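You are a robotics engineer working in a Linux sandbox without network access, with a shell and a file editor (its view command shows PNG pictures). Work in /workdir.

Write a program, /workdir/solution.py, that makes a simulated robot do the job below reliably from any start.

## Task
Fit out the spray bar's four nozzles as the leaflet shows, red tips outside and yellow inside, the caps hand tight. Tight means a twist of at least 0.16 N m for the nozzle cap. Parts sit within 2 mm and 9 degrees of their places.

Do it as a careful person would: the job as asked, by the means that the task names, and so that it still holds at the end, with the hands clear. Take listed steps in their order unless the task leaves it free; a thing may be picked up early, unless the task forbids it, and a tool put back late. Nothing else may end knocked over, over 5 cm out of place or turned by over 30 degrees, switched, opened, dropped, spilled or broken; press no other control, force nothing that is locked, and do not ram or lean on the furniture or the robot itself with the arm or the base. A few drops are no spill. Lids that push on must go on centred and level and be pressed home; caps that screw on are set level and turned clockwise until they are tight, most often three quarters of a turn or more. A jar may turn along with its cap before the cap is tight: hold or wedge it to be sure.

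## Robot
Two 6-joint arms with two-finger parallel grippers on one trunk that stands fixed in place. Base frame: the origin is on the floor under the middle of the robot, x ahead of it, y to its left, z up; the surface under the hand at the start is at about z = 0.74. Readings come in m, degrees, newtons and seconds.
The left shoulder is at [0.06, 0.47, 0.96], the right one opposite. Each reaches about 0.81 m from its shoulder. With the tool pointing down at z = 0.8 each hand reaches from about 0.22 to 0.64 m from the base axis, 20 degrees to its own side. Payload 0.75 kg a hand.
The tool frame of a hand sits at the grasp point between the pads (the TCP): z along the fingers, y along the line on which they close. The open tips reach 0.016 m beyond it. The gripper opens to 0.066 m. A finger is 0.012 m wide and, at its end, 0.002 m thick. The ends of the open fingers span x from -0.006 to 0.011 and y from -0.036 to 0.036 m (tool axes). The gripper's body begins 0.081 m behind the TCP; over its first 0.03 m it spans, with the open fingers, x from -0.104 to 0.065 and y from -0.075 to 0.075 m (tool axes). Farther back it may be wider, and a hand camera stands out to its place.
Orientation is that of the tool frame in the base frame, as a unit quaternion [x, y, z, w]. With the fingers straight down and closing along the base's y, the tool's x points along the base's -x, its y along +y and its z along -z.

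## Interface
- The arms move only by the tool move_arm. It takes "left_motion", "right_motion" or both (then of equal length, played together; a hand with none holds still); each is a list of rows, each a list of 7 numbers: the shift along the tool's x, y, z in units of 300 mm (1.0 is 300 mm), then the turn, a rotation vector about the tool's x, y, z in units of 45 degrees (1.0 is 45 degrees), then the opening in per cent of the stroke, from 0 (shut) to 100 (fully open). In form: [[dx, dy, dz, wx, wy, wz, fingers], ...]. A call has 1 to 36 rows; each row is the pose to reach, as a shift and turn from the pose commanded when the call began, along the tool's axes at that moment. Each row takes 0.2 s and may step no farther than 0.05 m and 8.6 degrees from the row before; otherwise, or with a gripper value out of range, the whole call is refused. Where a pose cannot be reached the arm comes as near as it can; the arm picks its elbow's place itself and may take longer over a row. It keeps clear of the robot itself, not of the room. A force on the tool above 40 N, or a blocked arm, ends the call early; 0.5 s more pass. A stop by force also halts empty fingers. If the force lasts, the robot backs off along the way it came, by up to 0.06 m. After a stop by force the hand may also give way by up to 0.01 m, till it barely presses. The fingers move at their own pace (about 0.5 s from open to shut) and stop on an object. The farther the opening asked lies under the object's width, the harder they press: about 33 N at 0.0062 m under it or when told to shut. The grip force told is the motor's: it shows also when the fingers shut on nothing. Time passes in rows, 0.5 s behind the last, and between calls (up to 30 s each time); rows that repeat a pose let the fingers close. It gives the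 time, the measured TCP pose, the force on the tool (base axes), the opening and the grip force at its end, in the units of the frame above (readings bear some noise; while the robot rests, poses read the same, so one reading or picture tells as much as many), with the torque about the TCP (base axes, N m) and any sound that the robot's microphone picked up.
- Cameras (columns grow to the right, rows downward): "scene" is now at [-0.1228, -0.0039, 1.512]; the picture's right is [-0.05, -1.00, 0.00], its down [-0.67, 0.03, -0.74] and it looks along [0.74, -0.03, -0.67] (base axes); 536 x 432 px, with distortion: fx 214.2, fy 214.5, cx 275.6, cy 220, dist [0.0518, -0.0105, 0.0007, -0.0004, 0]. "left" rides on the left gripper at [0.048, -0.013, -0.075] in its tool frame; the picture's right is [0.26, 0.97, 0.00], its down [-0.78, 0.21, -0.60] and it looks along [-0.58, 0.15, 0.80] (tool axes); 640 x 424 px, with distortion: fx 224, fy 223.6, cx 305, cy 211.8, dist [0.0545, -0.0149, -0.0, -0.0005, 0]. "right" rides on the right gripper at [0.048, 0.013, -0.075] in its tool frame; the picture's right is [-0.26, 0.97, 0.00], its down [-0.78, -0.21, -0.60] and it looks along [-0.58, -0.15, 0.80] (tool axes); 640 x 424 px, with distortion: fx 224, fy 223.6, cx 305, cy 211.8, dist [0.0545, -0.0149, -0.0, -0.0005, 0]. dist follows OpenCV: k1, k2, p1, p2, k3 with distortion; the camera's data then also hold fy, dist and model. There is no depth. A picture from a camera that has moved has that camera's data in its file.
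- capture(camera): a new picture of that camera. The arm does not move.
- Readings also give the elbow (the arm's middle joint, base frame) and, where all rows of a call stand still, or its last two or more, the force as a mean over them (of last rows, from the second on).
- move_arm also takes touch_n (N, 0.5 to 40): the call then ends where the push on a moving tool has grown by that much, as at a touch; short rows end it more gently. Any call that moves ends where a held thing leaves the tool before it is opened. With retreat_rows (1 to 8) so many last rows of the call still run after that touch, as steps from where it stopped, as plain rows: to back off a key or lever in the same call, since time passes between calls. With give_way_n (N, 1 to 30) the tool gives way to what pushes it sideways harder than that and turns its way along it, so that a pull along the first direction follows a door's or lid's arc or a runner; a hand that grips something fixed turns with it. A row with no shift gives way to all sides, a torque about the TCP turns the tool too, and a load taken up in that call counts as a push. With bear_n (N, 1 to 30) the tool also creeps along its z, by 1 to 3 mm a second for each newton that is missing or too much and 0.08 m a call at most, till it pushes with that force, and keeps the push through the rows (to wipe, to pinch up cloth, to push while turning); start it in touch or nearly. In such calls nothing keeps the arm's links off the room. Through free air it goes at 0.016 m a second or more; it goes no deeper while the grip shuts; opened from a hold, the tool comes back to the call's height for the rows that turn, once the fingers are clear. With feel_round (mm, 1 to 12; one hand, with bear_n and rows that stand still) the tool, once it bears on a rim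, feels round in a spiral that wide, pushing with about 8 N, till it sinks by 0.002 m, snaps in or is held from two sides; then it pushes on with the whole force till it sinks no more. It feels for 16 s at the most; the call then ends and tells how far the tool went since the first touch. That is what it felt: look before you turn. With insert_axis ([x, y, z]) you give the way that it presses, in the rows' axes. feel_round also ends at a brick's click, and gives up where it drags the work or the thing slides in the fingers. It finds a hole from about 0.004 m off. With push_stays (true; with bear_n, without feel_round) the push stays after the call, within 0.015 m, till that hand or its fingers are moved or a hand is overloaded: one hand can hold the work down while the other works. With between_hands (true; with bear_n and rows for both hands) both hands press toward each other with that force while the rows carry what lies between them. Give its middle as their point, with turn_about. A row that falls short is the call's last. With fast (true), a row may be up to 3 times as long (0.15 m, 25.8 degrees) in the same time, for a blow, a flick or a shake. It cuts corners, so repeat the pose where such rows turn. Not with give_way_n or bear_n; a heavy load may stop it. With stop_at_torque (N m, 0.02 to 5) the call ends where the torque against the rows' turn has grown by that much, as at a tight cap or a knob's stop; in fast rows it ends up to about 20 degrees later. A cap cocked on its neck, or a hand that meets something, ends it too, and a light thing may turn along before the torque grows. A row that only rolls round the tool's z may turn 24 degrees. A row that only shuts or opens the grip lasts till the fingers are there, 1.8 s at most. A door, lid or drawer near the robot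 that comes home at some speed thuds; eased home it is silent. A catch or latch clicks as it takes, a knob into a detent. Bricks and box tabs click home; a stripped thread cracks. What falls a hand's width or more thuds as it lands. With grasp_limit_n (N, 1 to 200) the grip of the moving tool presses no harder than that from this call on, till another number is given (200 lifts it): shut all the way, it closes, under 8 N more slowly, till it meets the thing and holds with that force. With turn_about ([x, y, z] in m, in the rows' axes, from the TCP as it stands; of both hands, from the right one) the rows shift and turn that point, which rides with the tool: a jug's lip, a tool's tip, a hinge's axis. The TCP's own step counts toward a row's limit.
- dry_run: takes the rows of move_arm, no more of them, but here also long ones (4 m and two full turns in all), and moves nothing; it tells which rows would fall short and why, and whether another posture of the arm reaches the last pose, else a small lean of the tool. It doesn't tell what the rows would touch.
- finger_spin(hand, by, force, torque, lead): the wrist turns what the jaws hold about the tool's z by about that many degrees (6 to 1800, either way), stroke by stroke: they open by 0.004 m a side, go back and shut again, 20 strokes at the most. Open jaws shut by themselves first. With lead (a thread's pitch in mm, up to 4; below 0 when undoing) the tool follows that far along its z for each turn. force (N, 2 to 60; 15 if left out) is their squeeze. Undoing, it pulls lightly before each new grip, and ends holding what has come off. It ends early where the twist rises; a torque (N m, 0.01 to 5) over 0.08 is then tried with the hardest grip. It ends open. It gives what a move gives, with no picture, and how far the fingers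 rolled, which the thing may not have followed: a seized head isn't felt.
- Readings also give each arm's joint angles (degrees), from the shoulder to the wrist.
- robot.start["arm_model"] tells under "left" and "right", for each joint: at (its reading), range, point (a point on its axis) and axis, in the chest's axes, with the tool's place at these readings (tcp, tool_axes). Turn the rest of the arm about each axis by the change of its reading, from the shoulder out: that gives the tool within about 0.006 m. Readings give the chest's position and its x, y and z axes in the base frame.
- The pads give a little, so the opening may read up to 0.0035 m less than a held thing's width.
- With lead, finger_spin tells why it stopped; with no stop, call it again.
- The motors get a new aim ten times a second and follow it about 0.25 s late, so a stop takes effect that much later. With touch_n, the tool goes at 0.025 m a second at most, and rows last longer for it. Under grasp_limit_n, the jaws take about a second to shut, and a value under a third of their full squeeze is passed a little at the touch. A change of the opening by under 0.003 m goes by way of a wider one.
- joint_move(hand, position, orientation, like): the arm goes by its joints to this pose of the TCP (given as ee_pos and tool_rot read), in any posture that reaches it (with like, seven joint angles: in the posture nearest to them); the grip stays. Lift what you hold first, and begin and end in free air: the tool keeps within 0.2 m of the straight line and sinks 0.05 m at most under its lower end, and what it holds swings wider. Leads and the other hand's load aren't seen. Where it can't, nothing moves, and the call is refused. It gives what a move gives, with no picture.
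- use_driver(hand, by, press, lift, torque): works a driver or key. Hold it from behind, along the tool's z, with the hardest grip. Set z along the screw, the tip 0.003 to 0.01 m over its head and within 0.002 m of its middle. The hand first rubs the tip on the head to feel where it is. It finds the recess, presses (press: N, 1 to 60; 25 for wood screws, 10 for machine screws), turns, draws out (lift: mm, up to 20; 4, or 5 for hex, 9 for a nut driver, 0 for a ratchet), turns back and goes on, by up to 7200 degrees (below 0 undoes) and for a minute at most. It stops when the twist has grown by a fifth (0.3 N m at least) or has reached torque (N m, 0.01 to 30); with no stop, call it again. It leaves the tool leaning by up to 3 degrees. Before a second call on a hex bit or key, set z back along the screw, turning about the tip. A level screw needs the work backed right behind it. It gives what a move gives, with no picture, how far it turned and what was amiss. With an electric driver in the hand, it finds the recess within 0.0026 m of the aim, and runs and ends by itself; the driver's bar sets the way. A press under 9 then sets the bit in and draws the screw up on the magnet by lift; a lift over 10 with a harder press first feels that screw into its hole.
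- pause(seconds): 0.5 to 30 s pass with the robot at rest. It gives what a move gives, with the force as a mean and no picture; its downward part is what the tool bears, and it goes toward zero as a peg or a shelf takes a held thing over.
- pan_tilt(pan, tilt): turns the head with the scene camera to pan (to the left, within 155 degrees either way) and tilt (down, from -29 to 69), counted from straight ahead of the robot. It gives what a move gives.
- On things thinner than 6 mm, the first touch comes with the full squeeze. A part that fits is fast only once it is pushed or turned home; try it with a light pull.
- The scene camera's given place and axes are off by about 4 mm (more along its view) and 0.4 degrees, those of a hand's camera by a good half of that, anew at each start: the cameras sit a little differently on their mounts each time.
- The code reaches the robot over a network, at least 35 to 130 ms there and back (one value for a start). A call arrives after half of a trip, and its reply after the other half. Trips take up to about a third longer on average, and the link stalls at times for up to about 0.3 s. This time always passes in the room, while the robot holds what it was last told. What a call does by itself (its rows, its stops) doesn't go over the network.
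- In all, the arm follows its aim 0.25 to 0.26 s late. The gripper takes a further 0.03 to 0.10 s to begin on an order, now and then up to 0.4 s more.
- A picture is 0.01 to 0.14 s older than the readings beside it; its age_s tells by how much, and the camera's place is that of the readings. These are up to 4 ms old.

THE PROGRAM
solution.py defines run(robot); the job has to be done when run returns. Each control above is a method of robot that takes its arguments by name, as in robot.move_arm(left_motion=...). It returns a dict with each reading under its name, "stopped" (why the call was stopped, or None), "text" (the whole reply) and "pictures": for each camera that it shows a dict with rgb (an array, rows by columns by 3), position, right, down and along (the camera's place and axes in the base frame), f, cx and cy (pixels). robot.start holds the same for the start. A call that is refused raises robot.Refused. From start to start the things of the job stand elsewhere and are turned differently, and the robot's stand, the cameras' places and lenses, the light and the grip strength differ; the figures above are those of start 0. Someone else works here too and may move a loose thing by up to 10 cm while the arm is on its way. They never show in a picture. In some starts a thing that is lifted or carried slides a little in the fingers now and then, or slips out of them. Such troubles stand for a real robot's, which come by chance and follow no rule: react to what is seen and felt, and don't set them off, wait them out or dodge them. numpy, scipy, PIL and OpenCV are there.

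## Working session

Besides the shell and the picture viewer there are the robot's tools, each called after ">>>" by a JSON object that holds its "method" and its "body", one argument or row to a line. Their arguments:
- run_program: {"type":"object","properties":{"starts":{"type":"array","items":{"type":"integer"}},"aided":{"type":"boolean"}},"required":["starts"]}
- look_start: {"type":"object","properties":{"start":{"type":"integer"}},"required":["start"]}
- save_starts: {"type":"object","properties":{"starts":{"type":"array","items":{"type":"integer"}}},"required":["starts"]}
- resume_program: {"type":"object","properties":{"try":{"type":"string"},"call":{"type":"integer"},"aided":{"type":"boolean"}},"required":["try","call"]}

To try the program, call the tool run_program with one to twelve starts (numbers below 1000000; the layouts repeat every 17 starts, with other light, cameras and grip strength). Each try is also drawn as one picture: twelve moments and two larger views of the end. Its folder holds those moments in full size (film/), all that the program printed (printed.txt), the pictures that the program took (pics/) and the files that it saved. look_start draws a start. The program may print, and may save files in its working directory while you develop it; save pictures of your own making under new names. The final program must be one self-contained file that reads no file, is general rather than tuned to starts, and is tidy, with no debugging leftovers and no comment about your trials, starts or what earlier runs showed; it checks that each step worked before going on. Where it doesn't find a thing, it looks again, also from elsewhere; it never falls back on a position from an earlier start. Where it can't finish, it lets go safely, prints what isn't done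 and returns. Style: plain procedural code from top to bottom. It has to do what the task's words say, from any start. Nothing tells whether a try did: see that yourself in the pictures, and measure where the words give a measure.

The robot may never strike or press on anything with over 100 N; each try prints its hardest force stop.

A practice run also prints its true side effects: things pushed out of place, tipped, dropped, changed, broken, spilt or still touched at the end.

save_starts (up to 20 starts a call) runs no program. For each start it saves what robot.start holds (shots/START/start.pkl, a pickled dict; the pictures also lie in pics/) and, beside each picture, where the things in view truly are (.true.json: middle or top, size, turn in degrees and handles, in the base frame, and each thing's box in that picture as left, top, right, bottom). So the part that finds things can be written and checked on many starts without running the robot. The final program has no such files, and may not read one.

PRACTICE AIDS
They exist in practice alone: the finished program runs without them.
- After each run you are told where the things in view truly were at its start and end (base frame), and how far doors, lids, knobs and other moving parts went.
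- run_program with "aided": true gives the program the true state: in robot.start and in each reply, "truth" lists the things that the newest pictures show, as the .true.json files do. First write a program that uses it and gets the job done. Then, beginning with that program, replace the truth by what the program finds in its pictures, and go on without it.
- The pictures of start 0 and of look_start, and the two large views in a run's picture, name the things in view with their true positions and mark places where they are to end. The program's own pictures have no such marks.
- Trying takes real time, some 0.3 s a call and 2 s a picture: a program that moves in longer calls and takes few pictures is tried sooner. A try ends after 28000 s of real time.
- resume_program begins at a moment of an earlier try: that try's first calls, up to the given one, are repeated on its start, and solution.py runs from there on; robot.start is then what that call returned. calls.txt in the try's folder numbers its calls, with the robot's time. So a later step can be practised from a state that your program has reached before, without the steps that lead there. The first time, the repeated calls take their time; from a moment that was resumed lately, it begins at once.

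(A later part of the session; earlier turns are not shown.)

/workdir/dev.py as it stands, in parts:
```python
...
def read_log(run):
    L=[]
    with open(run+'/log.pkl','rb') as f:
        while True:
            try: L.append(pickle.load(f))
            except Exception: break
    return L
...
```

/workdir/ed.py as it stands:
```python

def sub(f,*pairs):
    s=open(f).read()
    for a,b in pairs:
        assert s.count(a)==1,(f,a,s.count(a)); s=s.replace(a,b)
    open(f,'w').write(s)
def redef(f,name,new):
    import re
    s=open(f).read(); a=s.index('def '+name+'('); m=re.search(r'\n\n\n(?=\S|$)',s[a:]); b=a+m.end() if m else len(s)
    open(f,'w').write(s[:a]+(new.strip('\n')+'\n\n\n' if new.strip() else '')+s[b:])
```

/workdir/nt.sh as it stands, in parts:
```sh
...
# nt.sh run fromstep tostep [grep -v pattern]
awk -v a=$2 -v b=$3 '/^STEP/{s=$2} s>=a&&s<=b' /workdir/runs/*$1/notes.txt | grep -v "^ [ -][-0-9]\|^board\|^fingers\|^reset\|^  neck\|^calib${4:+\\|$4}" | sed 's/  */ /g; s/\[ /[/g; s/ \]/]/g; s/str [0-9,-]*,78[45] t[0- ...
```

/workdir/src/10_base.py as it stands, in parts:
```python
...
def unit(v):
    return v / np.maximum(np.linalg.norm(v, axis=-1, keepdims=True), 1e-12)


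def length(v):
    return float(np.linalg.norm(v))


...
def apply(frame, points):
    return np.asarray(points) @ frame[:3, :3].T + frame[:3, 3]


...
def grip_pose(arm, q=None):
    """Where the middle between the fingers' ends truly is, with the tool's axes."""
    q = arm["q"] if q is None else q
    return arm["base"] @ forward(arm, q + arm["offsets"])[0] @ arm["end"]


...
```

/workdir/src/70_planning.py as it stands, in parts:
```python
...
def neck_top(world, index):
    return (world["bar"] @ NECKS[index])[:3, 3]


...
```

```bash
cd /workdir && for s in 55 58 60; do grep -h "^TW" runs/033_start$s/notes.txt | awk '$3>0 && $2>=11' | cut -c1-100; grep -h "stroke" runs/033_start$s/notes.txt | tail -3 | sed 's/  */ /g' | cut -c1-150; echo; done; for s in 55 58 60; do grep -h "^TW" runs/033_start$s/notes.txt | head -24 | cut -c1-100; break; done
```

```text
TW 25 45 yaw -119.0 -119.0 -120.0 -120.0 tq 0.53 22.9 
TW 25 45 yaw -120.0 -119.0 -120.0 -119.0 tq 0.47 24.0 
TW 11 40 yaw -102.0 -102.0 -108.0 -108.0 tq 0.2 11.8 
TW 16 40 yaw -108.0 -108.0 -120.0 -120.0 tq 0.26 14.4 
TW 25 45 yaw -119.0 -119.0 -120.0 -120.0 tq 0.47 22.5 
TW 25 45 yaw -120.0 -119.0 -120.0 -119.0 tq 0.5 24.3 
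TW 11 40 yaw -101.0 -101.0 -111.0 -111.0 tq 0.2 11.6 
TW 16 40 yaw -111.0 -111.0 -120.0 -119.0 tq 0.26 12.0 
 stroke left 60 -25 955 [-0.47 -1.08 0.22] [ 0.78 1.82 -0.58] 29.6 0.07 [-7.3, 3.6, 2.7] 24.1
 stroke left 60 -25 1074 [ 0.34 -0.4 -0.61] [ 0.96 1.96 -1.23] 29.3 0.25 [-6.1, 1.8, 0.4] 24.4
 stroke left 60 -25 1088 [ 0.5 -0.04 0.63] [-0.32 -0.22 1.74] 29.3 -0.31 [-2.7, 2.8, -0.3] 23.8

TW 25 45 yaw -178.0 -178.0 -179.0 -179.0 tq 0.4 22.4 
TW 25 45 yaw -179.0 -179.0 -179.0 -179.0 tq 0.47 22.8 
TW 11 40 yaw -159.0 -159.0 -165.0 -165.0 tq 0.11 10.5 
TW 16 40 yaw -165.0 -165.0 -179.0 -179.0 tq 0.35 16.4 
TW 25 45 yaw -178.0 -178.0 -179.0 -179.0 tq 0.49 21.4 
TW 25 45 yaw -179.0 -179.0 -179.0 -178.0 tq 0.11 21.5 
 stroke left 60 -25 958 [ 0.53 0.28 -0.37] [ 0.52 0.93 -0.62] 29.8 0.06 [-5.0, 2.2, 0.5] 22.9
 stroke left 60 -25 1078 [-0.22 0.7 -0.88] [ 0.65 0.64 -1.21] 29.8 0.1 [-6.9, 2.3, 0.3] 22.9
 stroke left 60 -25 1150 [ 0.32 0.32 -1.15] [ 0.94 1.6 -1.57] 29.4 -0.16 [1.0, -0.7, 5.9] 22.0

TW 25 45 yaw 173.0 173.0 167.0 167.0 tq 0.23 25.0 
TW 25 45 yaw 167.0 167.0 167.0 167.0 tq 0.23 25.6 
TW 11 40 yaw -178.0 -178.0 180.0 -180.0 tq 0.18 9.7 
TW 16 40 yaw -180.0 -180.0 172.0 172.0 tq 0.06 13.5 
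TW 25 45 yaw 172.0 172.0 167.0 167.0 tq 0.2 24.6 
TW 25 45 yaw 167.0 167.0 167.0 167.0 tq 0.21 25.2 
TW 11 40 yaw -177.0 -177.0 178.0 178.0 tq 0.14 8.9 
TW 16 40 yaw 178.0 178.0 172.0 172.0 tq 0.15 14.7 
 stroke left 60 -25 835 [-0.81 -1.26 -0.58] [ 1.07 2.15 -1.24] 29.4 0.09 [-9.1, 5.0, 1.6] 24.9
 stroke left 60 -25 954 [-1.25 -0.83 -0.64] [ 0.94 2.69 -1.13] 29.4 0.06 [-8.8, 5.5, 2.1] 24.8
 stroke left 60 -25 1066 [-1.59 -0.72 -0.09] [ 1.44 2.16 -1.18] 29.4 -0.33 [4.4, -0.8, 5.4] 25.2

TW 25 45 yaw -119.0 -119.0 -120.0 -120.0 tq 0.53 22.9 
TW 25 45 yaw -120.0 -119.0 -120.0 -119.0 tq 0.47 24.0 
TW 2 -8 yaw -119.0 -119.0 -120.0 -120.0 tq -0.01 8.5 
TW 5 -8 yaw -120.0 -119.0 -119.0 -119.0 tq -0.06 4.9 
TW 9 -8 yaw -119.0 -119.0 -119.0 -119.0 tq -0.13 7.2 
TW 14 -8 yaw -119.0 -119.0 -119.0 -119.0 tq -0.09 12.3 
TW 20 -8 yaw -119.0 -119.0 -119.0 -119.0 tq -0.14 18.0 
TW 25 -8 yaw -119.0 -119.0 -119.0 -119.0 tq -0.19 23.9 
TW 2 -8 yaw -119.0 -119.0 -119.0 -119.0 tq -0.02 1.9 
TW 5 -8 yaw -119.0 -119.0 -119.0 -119.0 tq -0.03 4.1 
TW 9 -8 yaw -119.0 -119.0 -119.0 -119.0 tq -0.07 7.0 
TW 14 -8 yaw -119.0 -119.0 -119.0 -119.0 tq -0.1 13.4 
TW 20 -8 yaw -119.0 -119.0 -119.0 -119.0 tq -0.1 17.9 
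TW 20 -40 yaw -119.0 -119.0 -81.0 -81.0 tq -0.05 19.0 
TW 2 40 yaw -81.0 -81.0 -98.0 -98.0 tq 0.02 2.8 
TW 2 40 yaw -98.0 -98.0 -100.0 -100.0 tq -0.01 1.3 
TW 4 40 yaw -100.0 -100.0 -100.0 -100.0 tq 0.08 5.3 
TW 7 40 yaw -100.0 -100.0 -102.0 -102.0 tq 0.11 6.5 
TW 11 40 yaw -102.0 -102.0 -108.0 -108.0 tq 0.2 11.8 
TW 16 40 yaw -108.0 -108.0 -120.0 -120.0 tq 0.26 14.4 
TW 2 -8 yaw -120.0 -119.0 -119.0 -119.0 tq -0.03 2.0 
TW 5 -8 yaw -119.0 -119.0 -119.0 -119.0 tq -0.04 4.2 
TW 9 -8 yaw -119.0 -119.0 -119.0 -119.0 tq -0.13 7.2 
TW 14 -8 yaw -119.0 -119.0 -119.0 -119.0 tq -0.1 12.6 
```

```bash
cd /workdir && for d in runs/031_* runs/033_*; do echo $d; grep -h -A1 "down cap" $d/notes.txt | grep "down cap\|  open" | sed 's/  */ /g; s/T:.*cap/cap/; s/ y[-0-9]*//; s/down cap//; s/\(\.[0-9]\)[0-9]/\1/g' | awk '{printf "%s%s", $0, ($1=="open"?"\n":" |")}' | cut -c1-230; done
```

```text
runs/031_start51
  0 [ 1.1 0.6 -7.7] left 2.2 325 cap 531,245,810 t6 |  1.0 [ 1.4 1.0 -9.5] left 0.4 326 cap 532,245,808 t1 | open 327 cap 530,245,808 t0
  0 [ 0.8 0.1 -9.1] left 0.8 338 cap 529,155,808 t1 | open 339 cap 530,155,808 t0
  0 [ 0.1 -1.9 -9.1] left 0.8 350 cap 530,65,808 t0 | open 351 cap 530,65,808 t0
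  0 [ 1.8 -0.4 -6.7 ] left 3.3 362 cap 532,-24,811 t12 |  1.0 [ 1.9 -0.2 -7.2] left 2.7 363 cap 532,-24,811 t12 |  1.8 [ 2.3 -0.7 -8.5] left 1.4 364 cap 532,-24,809 t6 | open 365 cap 530,-25,808 t0
runs/031_start52
  0 [ 0.2 -0.6 -9.3] left 0.6 134 cap 530,95,808 t0 | open 135 cap 530,95,808 t0
  0 [ 0.1 -0.0 -9.5] left 0.4 146 cap 530,5,808 t0 | open 147 cap 530,5,808 t0
  0 [ 0.1 -0.5 -9.5] left 0.4 165 cap 530,-84,808 t0 | open 166 cap 530,-84,808 t0
  0 [ 0.4 -0.4 -9.7] left 0.2 177 cap 530,-174,808 t0 | open 178 cap 530,-174,808 t0
runs/031_start53
  0 [ 2.0 0.8 -6.2] left 3.7 167 cap 583,145,812 t17 |  1.0 [ 2.6 0.7 -6.9] left 3.0 168 cap 583,145,811 t17 |  1.8 [ 3.5 0.4 -7.3] left 2.6 169 cap 584,145,811 t17 | open 170 cap 582,145,811 t14
  0 [ 3.3 0.9 -2.9] left 7.0 182 cap 584,145,815 t12 |  1.0 [ 2.2 0.7 -7.1] left 2.8 183 cap 583,145,811 t19 |  1.8 [ 3.3 0.5 -7. ] left 3.0 184 cap 584,145,812 t18 |  0 [ 3.7 0.0 -1.4] left 8.5 193 cap 584,144,817 t6 |  1.0 [ 2.1
  0 [ -0.5 -0.0 -10.4] left -0.4 209 cap 579,56,808 t0 | open 210 cap 580,56,808 t0
  0 [-0.3 -0.0 -9.7] left 0.2 221 cap 581,-34,808 t1 | open 222 cap 580,-34,808 t0
  0 [ 0.7 -0.3 -8.7] left 1.2 233 cap 581,-124,809 t6 | open 234 cap 580,-124,808 t0
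runs/031_start54
runs/031_start55
  0 [ 1.0 -0.7 -6.6] left 3.3 382 cap 532,195,811 t6 |  1.0 [ 1.7 -0.5 -9.0] left 0.9 383 cap 533,195,809 t3 | open 384 cap 530,195,808 t0
  0 [ 2.7 2.0 -1.6] left 8.3 395 cap 533,103,817 t6 |  1.0 [ 1.3 1.0 -8.1] left 1.8 396 cap 531,104,811 t12 | open 397 cap 530,105,808 t0
  0 [ 0.5 0.0 -10.9] left -0.9 408 cap 530,16,808 t0 | open 409 cap 530,16,808 t0
  0 [ 0.6 -1.0 -8.2] left 1.7 427 cap 531,-75,808 t0 |  1.0 [ 1.0 -1.7 -8.2] left 1.7 428 cap 531,-74,808 t1 | open 429 cap 530,-74,808 t0
runs/031_start56
  0 [ 2.5 -0.7 -1.9] left 8.0 147 cap 583,145,815 t9 |  1.0 [ 2.4 -0.6 -6.7] left 3.2 148 cap 583,145,811 t17 |  1.8 [ 2.2 -1.0 -6.9] left 3.0 149 cap 582,144,811 t16 |  0 [ 2.6 -1.0 -2.2] left 7.7 152 cap 583,145,815 t10 |  1.0 [
  0 [-0.3 -0.7 -8.9] left 1.0 170 cap 579,56,808 t1 | open 171 cap 580,55,808 t0
  0 [ 2.7 -0.1 -2.5] left 7.4 189 cap 583,-33,815 t13 |  1.0 [ 3.5 -0.4 -6.1] left 3.8 190 cap 584,-33,812 t28 |  1.8 [ 4.1 -0.8 -6.7] left 3.2 191 cap 584,-33,811 t31 |  0 [ 2.1 0.7 -0.9] left 9.0 200 cap 582,-33,816 t8 |  1.0 [ 
  0 [ 0.5 -0.4 -9.2] left 0.7 225 cap 580,-125,809 t6 | open 226 cap 580,-125,808 t0
runs/031_start57
  0 [-0.7 -0.3 -9.4] left 0.5 267 cap 530,95,808 t0 | open 268 cap 530,95,808 t0
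  0 [ 0.4 -0.2 -10.1] left -0.1 279 cap 530,6,808 t0 | open 280 cap 530,6,808 t0
  0 [ 1.4 -0.4 -6.2] left 3.7 291 cap 530,-83,810 t11 |  1.0 [ 0.8 -1.0 -8.8] left 1.1 292 cap 531,-84,809 t6 | open 293 cap 530,-84,808 t0
  0 [ 0.6 -0.9 -8.4 ] left 1.6 304 cap 530,-174,809 t5 |  1.0 [ 0.7 -1.4 -9.1] left 0.8 305 cap 531,-174,808 t1 | open 306 cap 530,-174,808 t0
runs/031_start61
runs/031_start66
  0 [ 1.5 1.2 -1.6] left 8.3 181 cap 531,95,816 t2 |  1.0 [ 0.5 0.2 -9.7] left 0.2 182 cap 531,95,808 t1 | open 183 cap 530,95,808 t0
  0 [ 1.0 -0.2 -7.0] left 2.9 194 cap 531,6,810 t11 |  1.0 [ 1.0 -0.6 -8.5] left 1.4 195 cap 531,6,809 t5 | open 196 cap 530,6,808 t0
  0 [ 0.6 -1.1 -8.3] left 1.6 214 cap 531,-84,809 t5 |  1.0 [ 0.6 -2. -9.2] left 0.7 215 cap 532,-84,809 t2 | open 216 cap 530,-84,808 t0
  0 [ 3.9 2.2 -0.5 ] left 9.5 240 cap 534,-172,817 t9 |  1.0 [ 5.5 -0.0 -3.5] left 6.4 241 cap 535,-174,815 t17 |  1.8 [ 4.6 -0.2 -6.6] left 3.3 242 cap 534,-175,812 t24 |  0 [ 1.0 -0.7 -8.9] left 1.0 251 cap 531,-175,808 t0 | ope
runs/031_start67
runs/033_start55
  0 [ 1.2 -1.0 -8.0] left 1.9 207 cap 531,195,809 t1 |  1.0 [ 1.4 -1.4 -8.9] left 1.0 208 cap 531,195,808 t1 | open 209 cap 530,195,808 t0
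runs/033_start58
  0 [ 1.2 -1.0 -6.8] left 3.1 103 cap 581,144,811 t1 |  1.0 [ 1.3 -0.6 -9.3] left 0.6 104 cap 581,145,808 t1 | open 105 cap 580,145,808 t0
runs/033_start60
  0 [ 2.7 2.1 -0.9] left 9.0 146 cap 583,144,817 t6 |  1.0 [ 2.3 0.3 -6.8] left 3.1 147 cap 581,144,811 t14 |  1.8 [ 2.5 0.7 -7.7] left 2.2 148 cap 581,144,811 t12 | open 149 cap 581,144,811 t12
  0 [ 1.6 1.6 -2.9] left 7.0 161 cap 582,144,815 t6 |  1.0 [ 0.8 1.3 -9.1] left 0.8 162 cap 581,144,809 t7 | open 163 cap 580,145,808 t0
runs/033_start61
  0 [ 0.4 -0.1 -9.5] left 0.4 243 cap 530,195,808 t0 | open 244 cap 530,195,808 t0
runs/033_start64
  0 [ 2.3 1.0 -3.4] left 6.5 99 cap 582,144,815 t9 |  1.0 [ 1.0 0.6 -8.2] left 1.7 100 cap 581,144,811 t13 | open 101 cap 581,144,811 t12
runs/033_start67
  0 [ 0.8 -0.0 -6.1] left 3.8 222 cap 580,96,811 t1 |  1.0 [ 1.2 -1.0 -9.1 ] left 0.9 223 cap 580,95,808 t0 | open 224 cap 580,95,808 t0
```

```bash
cd /workdir && cat > t36.py <<'E'
from dev import *
import re
def nums(s): return [float(x) for x in re.findall(r'-?\d+\.?\d*',s)]
rows=[]
for run in sorted(glob.glob('runs/03[13]_*')+glob.glob('runs/028_*')):
    N=open(run+'/notes.txt').read().split('\n')
    if not any('down cap' in l for l in N): continue
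    L=read_log(run); byn={e['n']:i for i,e in enumerate(L) if 'n' in e}
    step=0
    for i,l in enumerate(N):
        if l.startswith('STEP'): step=int(l.split()[1])
        if l.startswith('  down cap 0 '):
            w=pickle.load(open(f'{run}/s{step}.pkl','rb'))
            a=nums(l.split('T:')[0]); n=int(a[5]); left=a[4]; e=L[byn[n]]; arm=w['arms'][e['hand']]
            t=nums(N[i-1]); top,foot,err=np.reshape(t[:9],(3,3))
            g=grip_pose(arm,L[byn[n]-2]['q']); ah=unit(g[:3,2]*(1,1,0)); A=np.array([ah,np.cross(Z,ah),Z])
            j=max(k for k in range(byn[n]) if L[k]['kind']=='look'); g9=grip_pose(arm,L[j]['q'])
            T=[np.array(x['centre'])*1000 for x in L[j]['reply']['truth'] if 'cap' in x['name'] and x['centre'][2]>.815]
            nt=np.round(neck_top(w,max(step-12,0) if step<16 and step>11 else 0)/5)*5
            bias=A@((T[0]-nt)-(apply(g9,foot)-top)) if T else np.zeros(3)
            rows.append((left,run[5:],e['hand'][0],round(np.degrees(np.arccos(-g[2,2]))),-(A@err),bias[:2],np.array(a[1:3])))
for r in sorted(rows,key=lambda r:r[0]): print('%.1f'%r[0],*r[1:4],r[4].round(1),r[5].round(1),r[6].round(1))
E
python3 t36.py | sed 's/  */ /g'
```

```text
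-0.9 031_start55 r 32 [0.1 0.5 0.2] [0.5 0.5] [0.5 0. ]
-0.5 031_start53 l 32 [-0.1 0.6 0.1] [ 3.1 -3.4] [-0.6 -0.1]
-0.1 028_start34 l 31 [-0.3 0.9 0.6] [2.5 4.6] [0.4 0.5]
-0.1 031_start57 l 32 [-0.2 -0.7 -0.3] [-0.9 0.5] [ 0.5 -0.3]
0.2 031_start53 r 32 [-0.7 0.1 -1.2] [-0.9 -4.4] [-0.4 -0. ]
0.3 031_start52 r 31 [0. 0.2 0.1] [4.8 6.8] [ 0.4 -0.5]
0.4 028_start42 r 33 [-0.6 -0.4 0.8] [0.2 0.8] [0.1 0. ]
0.5 028_start41 l 31 [0.6 0.2 0.8] [10. 0.1] [ 0.6 -0.8]
0.5 031_start52 r 32 [-0.2 -0.7 0.1] [ 6.5 -1.3] [ 0.2 -0.1]
0.5 033_start61 l 32 [0.4 0.1 0.8] [0.4 5.9] [ 0.5 -0.2]
0.5 031_start52 r 32 [0.3 0.9 0.2] [ 7. -2.7] [ 0.2 -0.6]
0.5 028_start42 r 32 [ 0.1 -0.5 0.9] [-0.7 0. ] [ 0.6 -0.2]
0.6 031_start57 l 30 [0.2 0.1 1. ] [0.3 0.8] [-0.7 -0.4]
0.7 031_start52 l 32 [ 0.1 -0.3 0.5] [4.7 6.3] [ 0.2 -0.6]
0.7 031_start56 r 32 [-0.7 0.1 -1.1] [0.7 0.5] [ 0.5 -0.4]
0.7 028_start40 l 31 [-0.7 0.4 0. ] [-0.2 -0.3] [0.8 0.3]
0.9 031_start51 r 36 [-0.3 -0.3 -1.1] [ 4.1 -1.4] [ 0.2 -1.9]
0.9 028_start40 l 30 [-0.4 -0.1 -1.6] [ 0. -0.2] [0.8 0.6]
0.9 031_start51 l 40 [-0.1 -0.5 0.3] [0.3 3.8] [0.9 0.2]
0.9 028_start34 l 39 [-0. 0.2 -0.4] [-1.2 4.7] [1.4 0.1]
1.0 031_start66 r 31 [-0. 0.1 -0.7] [-0.9 -4. ] [ 1. -0.8]
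1.0 031_start56 l 31 [-0. -0. -0.3] [-1.1 1.4] [-0.3 -0.8]
1.1 028_start42 l 31 [-0.6 -0.3 0.2] [-1.2 -0.3] [1.2 0. ]
1.2 028_start40 r 32 [-0.9 0.2 -0.6] [1. 0.1] [-0. -0.3]
1.3 031_start53 r 33 [-0. -0. 0.8] [-5.6 0.1] [ 0.7 -0.4]
1.4 031_start56 l 47 [-0.4 -0.2 0.9] [-0.9 1.7] [ 0.3 -1.5]
1.6 031_start57 r 32 [0.8 0.2 0.8] [0.3 0.3] [ 0.6 -1. ]
1.7 031_start66 r 32 [-0.3 -0.1 0.6] [-2.2 -1.6] [ 0.6 -1.1]
1.8 031_start55 r 31 [-0.3 -0.5 -0.2] [ 0.2 -0. ] [ 0.7 -1. ]
1.8 028_start41 l 32 [-0.6 -0. 0.5] [9.2 4.4] [1.2 0.1]
2.0 033_start55 l 31 [-0.8 -0. 0.8] [-0.9 1. ] [ 1.2 -1.1]
2.2 031_start51 l 31 [ 0.2 -0.2 0.4] [1.7 5.5] [1.1 0.6]
2.4 028_start42 r 31 [-0.5 0.8 0. ] [-0.9 0.1] [1.3 0.3]
2.6 028_start40 r 30 [-0.6 -0.1 0.3] [-0.5 0.1] [0.8 0.2]
3.0 031_start66 r 32 [-0.1 -0.9 -1.1] [-2.7 -1.9] [ 1.1 -0.3]
3.2 033_start58 l 31 [-0.4 -0.9 -0.1] [ 9.9 -0.1] [ 1.2 -1.1]
3.3 031_start51 r 33 [-0.5 -0.2 -0.3] [ 5.5 -1.7] [ 1.8 -0.4]
3.3 031_start55 l 31 [-0.7 0. 0. ] [1.5 0.2] [ 1. -0.8]
3.5 028_start40 r 32 [-0.4 0.3 0.5] [ 1.2 -1.3] [1.7 0. ]
3.7 031_start57 r 32 [-0.8 -0.5 -0.3] [1. 0.8] [ 1.5 -0.4]
3.8 028_start34 r 35 [ 0.1 0. -1.6] [ 1.7 -4.7] [1.9 0.1]
3.8 031_start53 l 32 [-0.1 -0.1 0.9] [ 1.6 -5.6] [2.1 0.8]
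3.9 033_start67 l 32 [ 0.3 -0.8 0.8] [-2.8 6. ] [ 0.9 -0.1]
4.6 028_start41 r 28 [ 0.2 -1.6 4.8] [ 5.6 -8.8] [ 2.5 -1.4]
6.6 033_start64 l 32 [-0.5 0.2 0.8] [3.8 4.3] [2.4 1.1]
7.0 033_start60 l 31 [-0.9 0.3 -0. ] [-4.1 2. ] [1.6 1.6]
7.1 031_start53 l 32 [-0.1 -0.8 0. ] [ 2.6 -5.8] [3.4 1. ]
7.5 031_start56 r 32 [ 0.1 -0.2 -0.2] [2.1 1.1] [ 2.8 -0.1]
7.6 028_start34 r 27 [ 0. -2.8 3.1] [ 2.7 -4.7] [ 2.8 -4.6]
7.7 028_start41 r 29 [-0.4 -1.5 1.8] [ 5.5 -8.7] [ 3.2 -3.3]
7.8 031_start56 l 37 [-0.1 0.3 0. ] [1.1 0.7] [ 2.7 -1. ]
7.8 028_start34 r 29 [ 0.2 -3.4 3.5] [ 2.4 -5.1] [ 2.4 -4.1]
8.0 028_start41 r 29 [-0.6 -1. 1.3] [ 6.6 -8.2] [ 2.9 -3.4]
8.0 031_start56 l 32 [-0.2 0.9 -0.1] [1. 0.9] [ 2.6 -0.7]
8.2 028_start41 r 29 [ 0.4 -1.2 0.7] [ 5.9 -8.7] [ 4.7 -3.9]
8.3 028_start41 r 28 [-0.3 -2.4 1.2] [ 6.7 -9.5] [ 3.3 -3.5]
8.3 031_start66 l 31 [-0.5 -0.3 -0. ] [ 3.9 -0.9] [1.6 1.2]
8.4 028_start41 r 30 [-0.8 -2.4 1.4] [ 6.2 -8.1] [ 2.9 -3.3]
8.4 031_start55 l 24 [-0.2 0. 0.3] [1. 0.3] [2.8 2. ]
8.5 028_start41 r 28 [-0.7 -1.6 0.8] [ 6.2 -8.6] [ 4.2 -3.2]
8.5 031_start53 l 31 [-0. -0.3 0. ] [ 2.1 -6.2] [3.7 0. ]
8.8 031_start56 r 32 [-0.4 0.3 -3.3] [0.7 0.3] [ 3.3 -0.2]
9.0 031_start56 r 32 [-0.1 0.5 0.8] [ 0.8 -0.1] [2.1 0.7]
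9.1 033_start60 l 31 [-0.7 -0.3 -0.2] [-4.8 2.5] [2.7 2.2]
9.5 031_start66 r 32 [-0.2 -0.3 0.6] [ 0.8 -4.1] [4. 2.3]
```

```bash
cd /workdir && python3 - <<'E'
from ed import *
sub('t36.py',("nt=np.round(neck_top(w,max(step-12,0) if step<16 and step>11 else 0)/5)*5",
"U=[np.array(x['centre'])*1000 for k in (j,j-1,j-2,j-3,j-4,j-5,j-6) for x in L[k]['reply'].get('truth',[]) if T and ('tip' in x['name'] or 'core' in x['name'] or 'strainer' in x['name']) and x['centre'][2]>.78 and length(np.array(x['centre'][:2])*1000-T[0][:2])<9]\n            if not U: continue\n            nt=np.round(np.mean(U,0)/5)*5"),
("+glob.glob('runs/028_*')",""),("bias[:2],","bias[:2],foot,"),("r[6].round(1)","r[6].round(1),r[7].round(1)"))
E
python3 t36.py | sed 's/  */ /g'
```

```text
-0.9 031_start55 r 32 [0.1 0.5 0.2] [0.5 0.5] [-9.1 -0.4 6.6] [0.5 0. ]
-0.5 031_start53 l 32 [-0.1 0.6 0.1] [-0.9 -0.3] [-8.7 -0.1 7.4] [-0.6 -0.1]
-0.1 031_start57 l 32 [-0.2 -0.7 -0.3] [-0.9 0.5] [-7.7 -0.2 6. ] [ 0.5 -0.3]
0.2 031_start53 r 32 [-0.7 0.1 -1.2] [1.3 0.2] [-9.6 -0.9 6. ] [-0.4 -0. ]
0.3 031_start52 r 31 [0. 0.2 0.1] [0.1 1.6] [-9.2 -0. 7.4] [ 0.4 -0.5]
0.5 031_start52 r 32 [-0.2 -0.7 0.1] [-0.4 0.5] [-8.4 0. 6.8] [ 0.2 -0.1]
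0.5 033_start61 l 32 [0.4 0.1 0.8] [0. 0.9] [-9.5 0.1 7.4] [ 0.5 -0.2]
0.5 031_start52 r 32 [0.3 0.9 0.2] [0.9 0.8] [-7.7 0. 6.2] [ 0.2 -0.6]
0.6 031_start57 l 30 [0.2 0.1 1. ] [0.3 0.8] [-8. 0.1 7.4] [-0.7 -0.4]
0.7 031_start52 l 32 [ 0.1 -0.3 0.5] [0.1 0.9] [-8.2 -0.2 6.6] [ 0.2 -0.6]
0.7 031_start56 r 32 [-0.7 0.1 -1.1] [0.7 0.5] [-9.5 -0.3 6.7] [ 0.5 -0.4]
0.9 031_start51 r 36 [-0.3 -0.3 -1.1] [-0. 1.5] [-8.4 0.5 6.3] [ 0.2 -1.9]
0.9 031_start51 l 40 [-0.1 -0.5 0.3] [-1.4 -0.9] [-8.4 -0.6 7.4] [0.9 0.2]
1.0 031_start66 r 31 [-0. 0.1 -0.7] [-1.1 1. ] [-7.5 0.2 6.4] [ 1. -0.8]
1.0 031_start56 l 31 [-0. -0. -0.3] [-1.1 1.4] [-7.7 0.1 6.3] [-0.3 -0.8]
1.3 031_start53 r 33 [-0. -0. 0.8] [ 1.4 -0.3] [-9.8 -0.2 5.1] [ 0.7 -0.4]
1.4 031_start56 l 47 [-0.4 -0.2 0.9] [-0.9 1.7] [-12. 0.4 4.5] [ 0.3 -1.5]
1.6 031_start57 r 32 [0.8 0.2 0.8] [0.3 0.3] [-8.8 -0. 7.7] [ 0.6 -1. ]
1.7 031_start66 r 32 [-0.3 -0.1 0.6] [2.3 0.5] [-9. -0. 7.3] [ 0.6 -1.1]
1.8 031_start55 r 31 [-0.3 -0.5 -0.2] [ 0.2 -0. ] [-9.7 0.3 8.1] [ 0.7 -1. ]
2.0 033_start55 l 31 [-0.8 -0. 0.8] [-0.9 1. ] [-8.7 0.2 7.2] [ 1.2 -1.1]
2.2 031_start51 l 31 [ 0.2 -0.2 0.4] [-0.7 1.1] [-8.6 0.3 6.7] [1.1 0.6]
3.0 031_start66 r 32 [-0.1 -0.9 -1.1] [1.6 0.6] [-9.9 -0.1 7. ] [ 1.1 -0.3]
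3.2 033_start58 l 31 [-0.4 -0.9 -0.1] [-0.1 0.3] [-9.5 0.3 7.1] [ 1.2 -1.1]
3.3 031_start51 r 33 [-0.5 -0.2 -0.3] [1.1 0.7] [-10.3 -0.2 5.2] [ 1.8 -0.4]
3.3 031_start55 l 31 [-0.7 0. 0. ] [1.5 0.2] [-9.9 -0.2 6.5] [ 1. -0.8]
3.7 031_start57 r 32 [-0.8 -0.5 -0.3] [1. 0.8] [-9.2 0.2 7. ] [ 1.5 -0.4]
3.8 031_start53 l 32 [-0.1 -0.1 0.9] [ 0.9 -0.7] [-9.6 -0.3 5.1] [2.1 0.8]
3.9 033_start67 l 32 [ 0.3 -0.8 0.8] [-0.9 1.4] [-9.6 0.2 6.4] [ 0.9 -0.1]
6.6 033_start64 l 32 [-0.5 0.2 0.8] [1.2 0. ] [-9.4 0.1 7.2] [2.4 1.1]
7.0 033_start60 l 31 [-0.9 0.3 -0. ] [ 0.1 -0.6] [-7.7 -0. 6.2] [1.6 1.6]
7.1 031_start53 l 32 [-0.1 -0.8 0. ] [ 2. -0.8] [-10.7 -0. 5.7] [3.4 1. ]
7.5 031_start56 r 32 [ 0.1 -0.2 -0.2] [2.1 1.1] [-9.5 -0.3 5.7] [ 2.8 -0.1]
7.8 031_start56 l 37 [-0.1 0.3 0. ] [1.1 0.7] [-11.2 0.2 5.1] [ 2.7 -1. ]
8.0 031_start56 l 32 [-0.2 0.9 -0.1] [1. 0.9] [-9.8 0.2 6.3] [ 2.6 -0.7]
8.3 031_start66 l 31 [-0.5 -0.3 -0. ] [-0.9 0.4] [-8.2 0.2 5.2] [1.6 1.2]
8.4 031_start55 l 24 [-0.2 0. 0.3] [1. 0.3] [-9.7 0.2 7.3] [2.8 2. ]
8.5 031_start53 l 31 [-0. -0.3 0. ] [ 1.5 -1.3] [-9. -0.1 6.2] [3.7 0. ]
8.8 031_start56 r 32 [-0.4 0.3 -3.3] [0.7 0.3] [-9.6 -0.3 7.5] [ 3.3 -0.2]
9.0 031_start56 r 32 [-0.1 0.5 0.8] [ 0.8 -0.1] [-9.4 -0.4 6.2] [2.1 0.7]
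9.1 033_start60 l 31 [-0.7 -0.3 -0.2] [-0.6 -0.2] [-10.3 -0.1 7.2] [2.7 2.2]
9.5 031_start66 r 32 [-0.2 -0.3 0.6] [0.5 0.9] [-9.1 0. 6.7] [4. 2.3]
```

```bash
cd /workdir && grep -h "on neck .* cap " runs/03[13]_*/notes.txt | python3 -c "
import sys,re
R=[]
for l in sys.stdin:
    if not re.match(r'  on neck \d+ cap',l): continue
    a=[float(x) for x in re.findall(r'-?\d+\.?\d*',l.split('T:')[0])]; m=re.search(r'cap \d+,-?\d+,(\d+) t(\d+)',l)
    R.append(((int(m[1]),int(m[2])) if m else (0,0),a[1],a[4],a[5],a[8],a[9]))
import itertools
for k,g in itertools.groupby(sorted(R),key=lambda r:r[0]):
    print(k,' '.join('%.2f/%.1f:%.2f/%.0f/t%.0f'%r[1:] for r in g))
"
```

```text
(0, 0) 0.20/-3.0:0.43/14/t80 0.25/-2.8:0.44/18/t85 0.25/-2.2:0.42/10/t82 0.25/-0.1:0.42/14/t84 0.26/-2.5:0.33/21/t79 0.32/-2.3:0.39/19/t77
(803, 0) 0.52/-3.3:0.48/-0/t15 0.56/-3.9:0.60/-4/t1 0.57/-4.7:0.59/-4/t1 0.57/-3.6:0.59/-3/t4 0.58/-4.0:0.57/-4/t1 0.58/-3.6:0.60/-3/t3 0.59/-3.6:0.63/-3/t0 0.60/-3.5:0.60/-3/t2 0.61/-3.9:0.63/-3/t4 0.61/-3.4:0.64/-3/t1 0.62/-4.5:0.62/-4/t3 0.62/-4.2:0.60/-3/t1 0.63/-4.0:0.61/-3/t2 0.65/-4.9:0.52/-4/t12 0.65/-4.8:0.57/-4/t14 0.65/-4.2:0.63/-3/t1 0.65/-4.1:0.67/-3/t1 0.66/-3.8:0.68/-3/t2 0.66/-3.7:0.47/-1/t21 0.67/-4.1:0.57/-3/t15 0.68/-3.9:0.63/-3/t2 0.69/-4.1:0.58/-3/t14 0.69/-3.3:0.53/-1/t12 0.71/-3.9:0.72/-4/t1 0.72/-4.2:0.69/-3/t1 0.72/-4.0:0.61/-3/t15 0.74/-3.5:0.76/-3/t1 0.75/-4.1:0.73/-3/t0
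(808, 0) 0.55/0.5:0.53/2/t3 0.60/-0.1:0.63/1/t2 0.61/-0.3:0.60/0/t3 0.62/0.7:0.62/1/t3 0.62/0.8:0.60/2/t1 0.63/-0.8:0.62/-0/t3 0.63/0.0:0.63/1/t1 0.63/0.4:0.66/2/t3 0.63/0.7:0.62/1/t2 0.64/0.3:0.65/1/t3 0.65/0.5:0.67/1/t5 0.66/0.9:0.66/2/t2 0.67/-0.4:0.71/0/t4 0.67/0.6:0.67/2/t1 0.67/1.0:0.67/2/t1 0.68/0.7:0.68/1/t3 0.68/1.0:0.66/3/t4 0.69/0.3:0.69/1/t2 0.69/0.6:0.69/1/t2 0.70/-0.1:0.70/0/t2 0.70/0.0:0.70/1/t0 0.70/0.5:0.70/1/t1 0.71/0.6:0.72/1/t2 0.71/0.7:0.70/1/t3 0.72/0.3:0.72/1/t2 0.73/0.1:0.73/1/t1 0.74/-0.2:0.75/0/t3 0.76/-0.1:0.76/0/t2 0.77/0.7:0.76/1/t2 0.78/0.1:0.79/1/t2 0.78/0.8:0.76/1/t1 0.79/-0.2:0.78/0/t2 0.79/0.3:0.77/1/t1
(811, 12) 0.60/0.1:0.71/3/t12 0.60/1.3:0.75/3/t13
(811, 14) 0.55/4.2:0.70/4/t14
```

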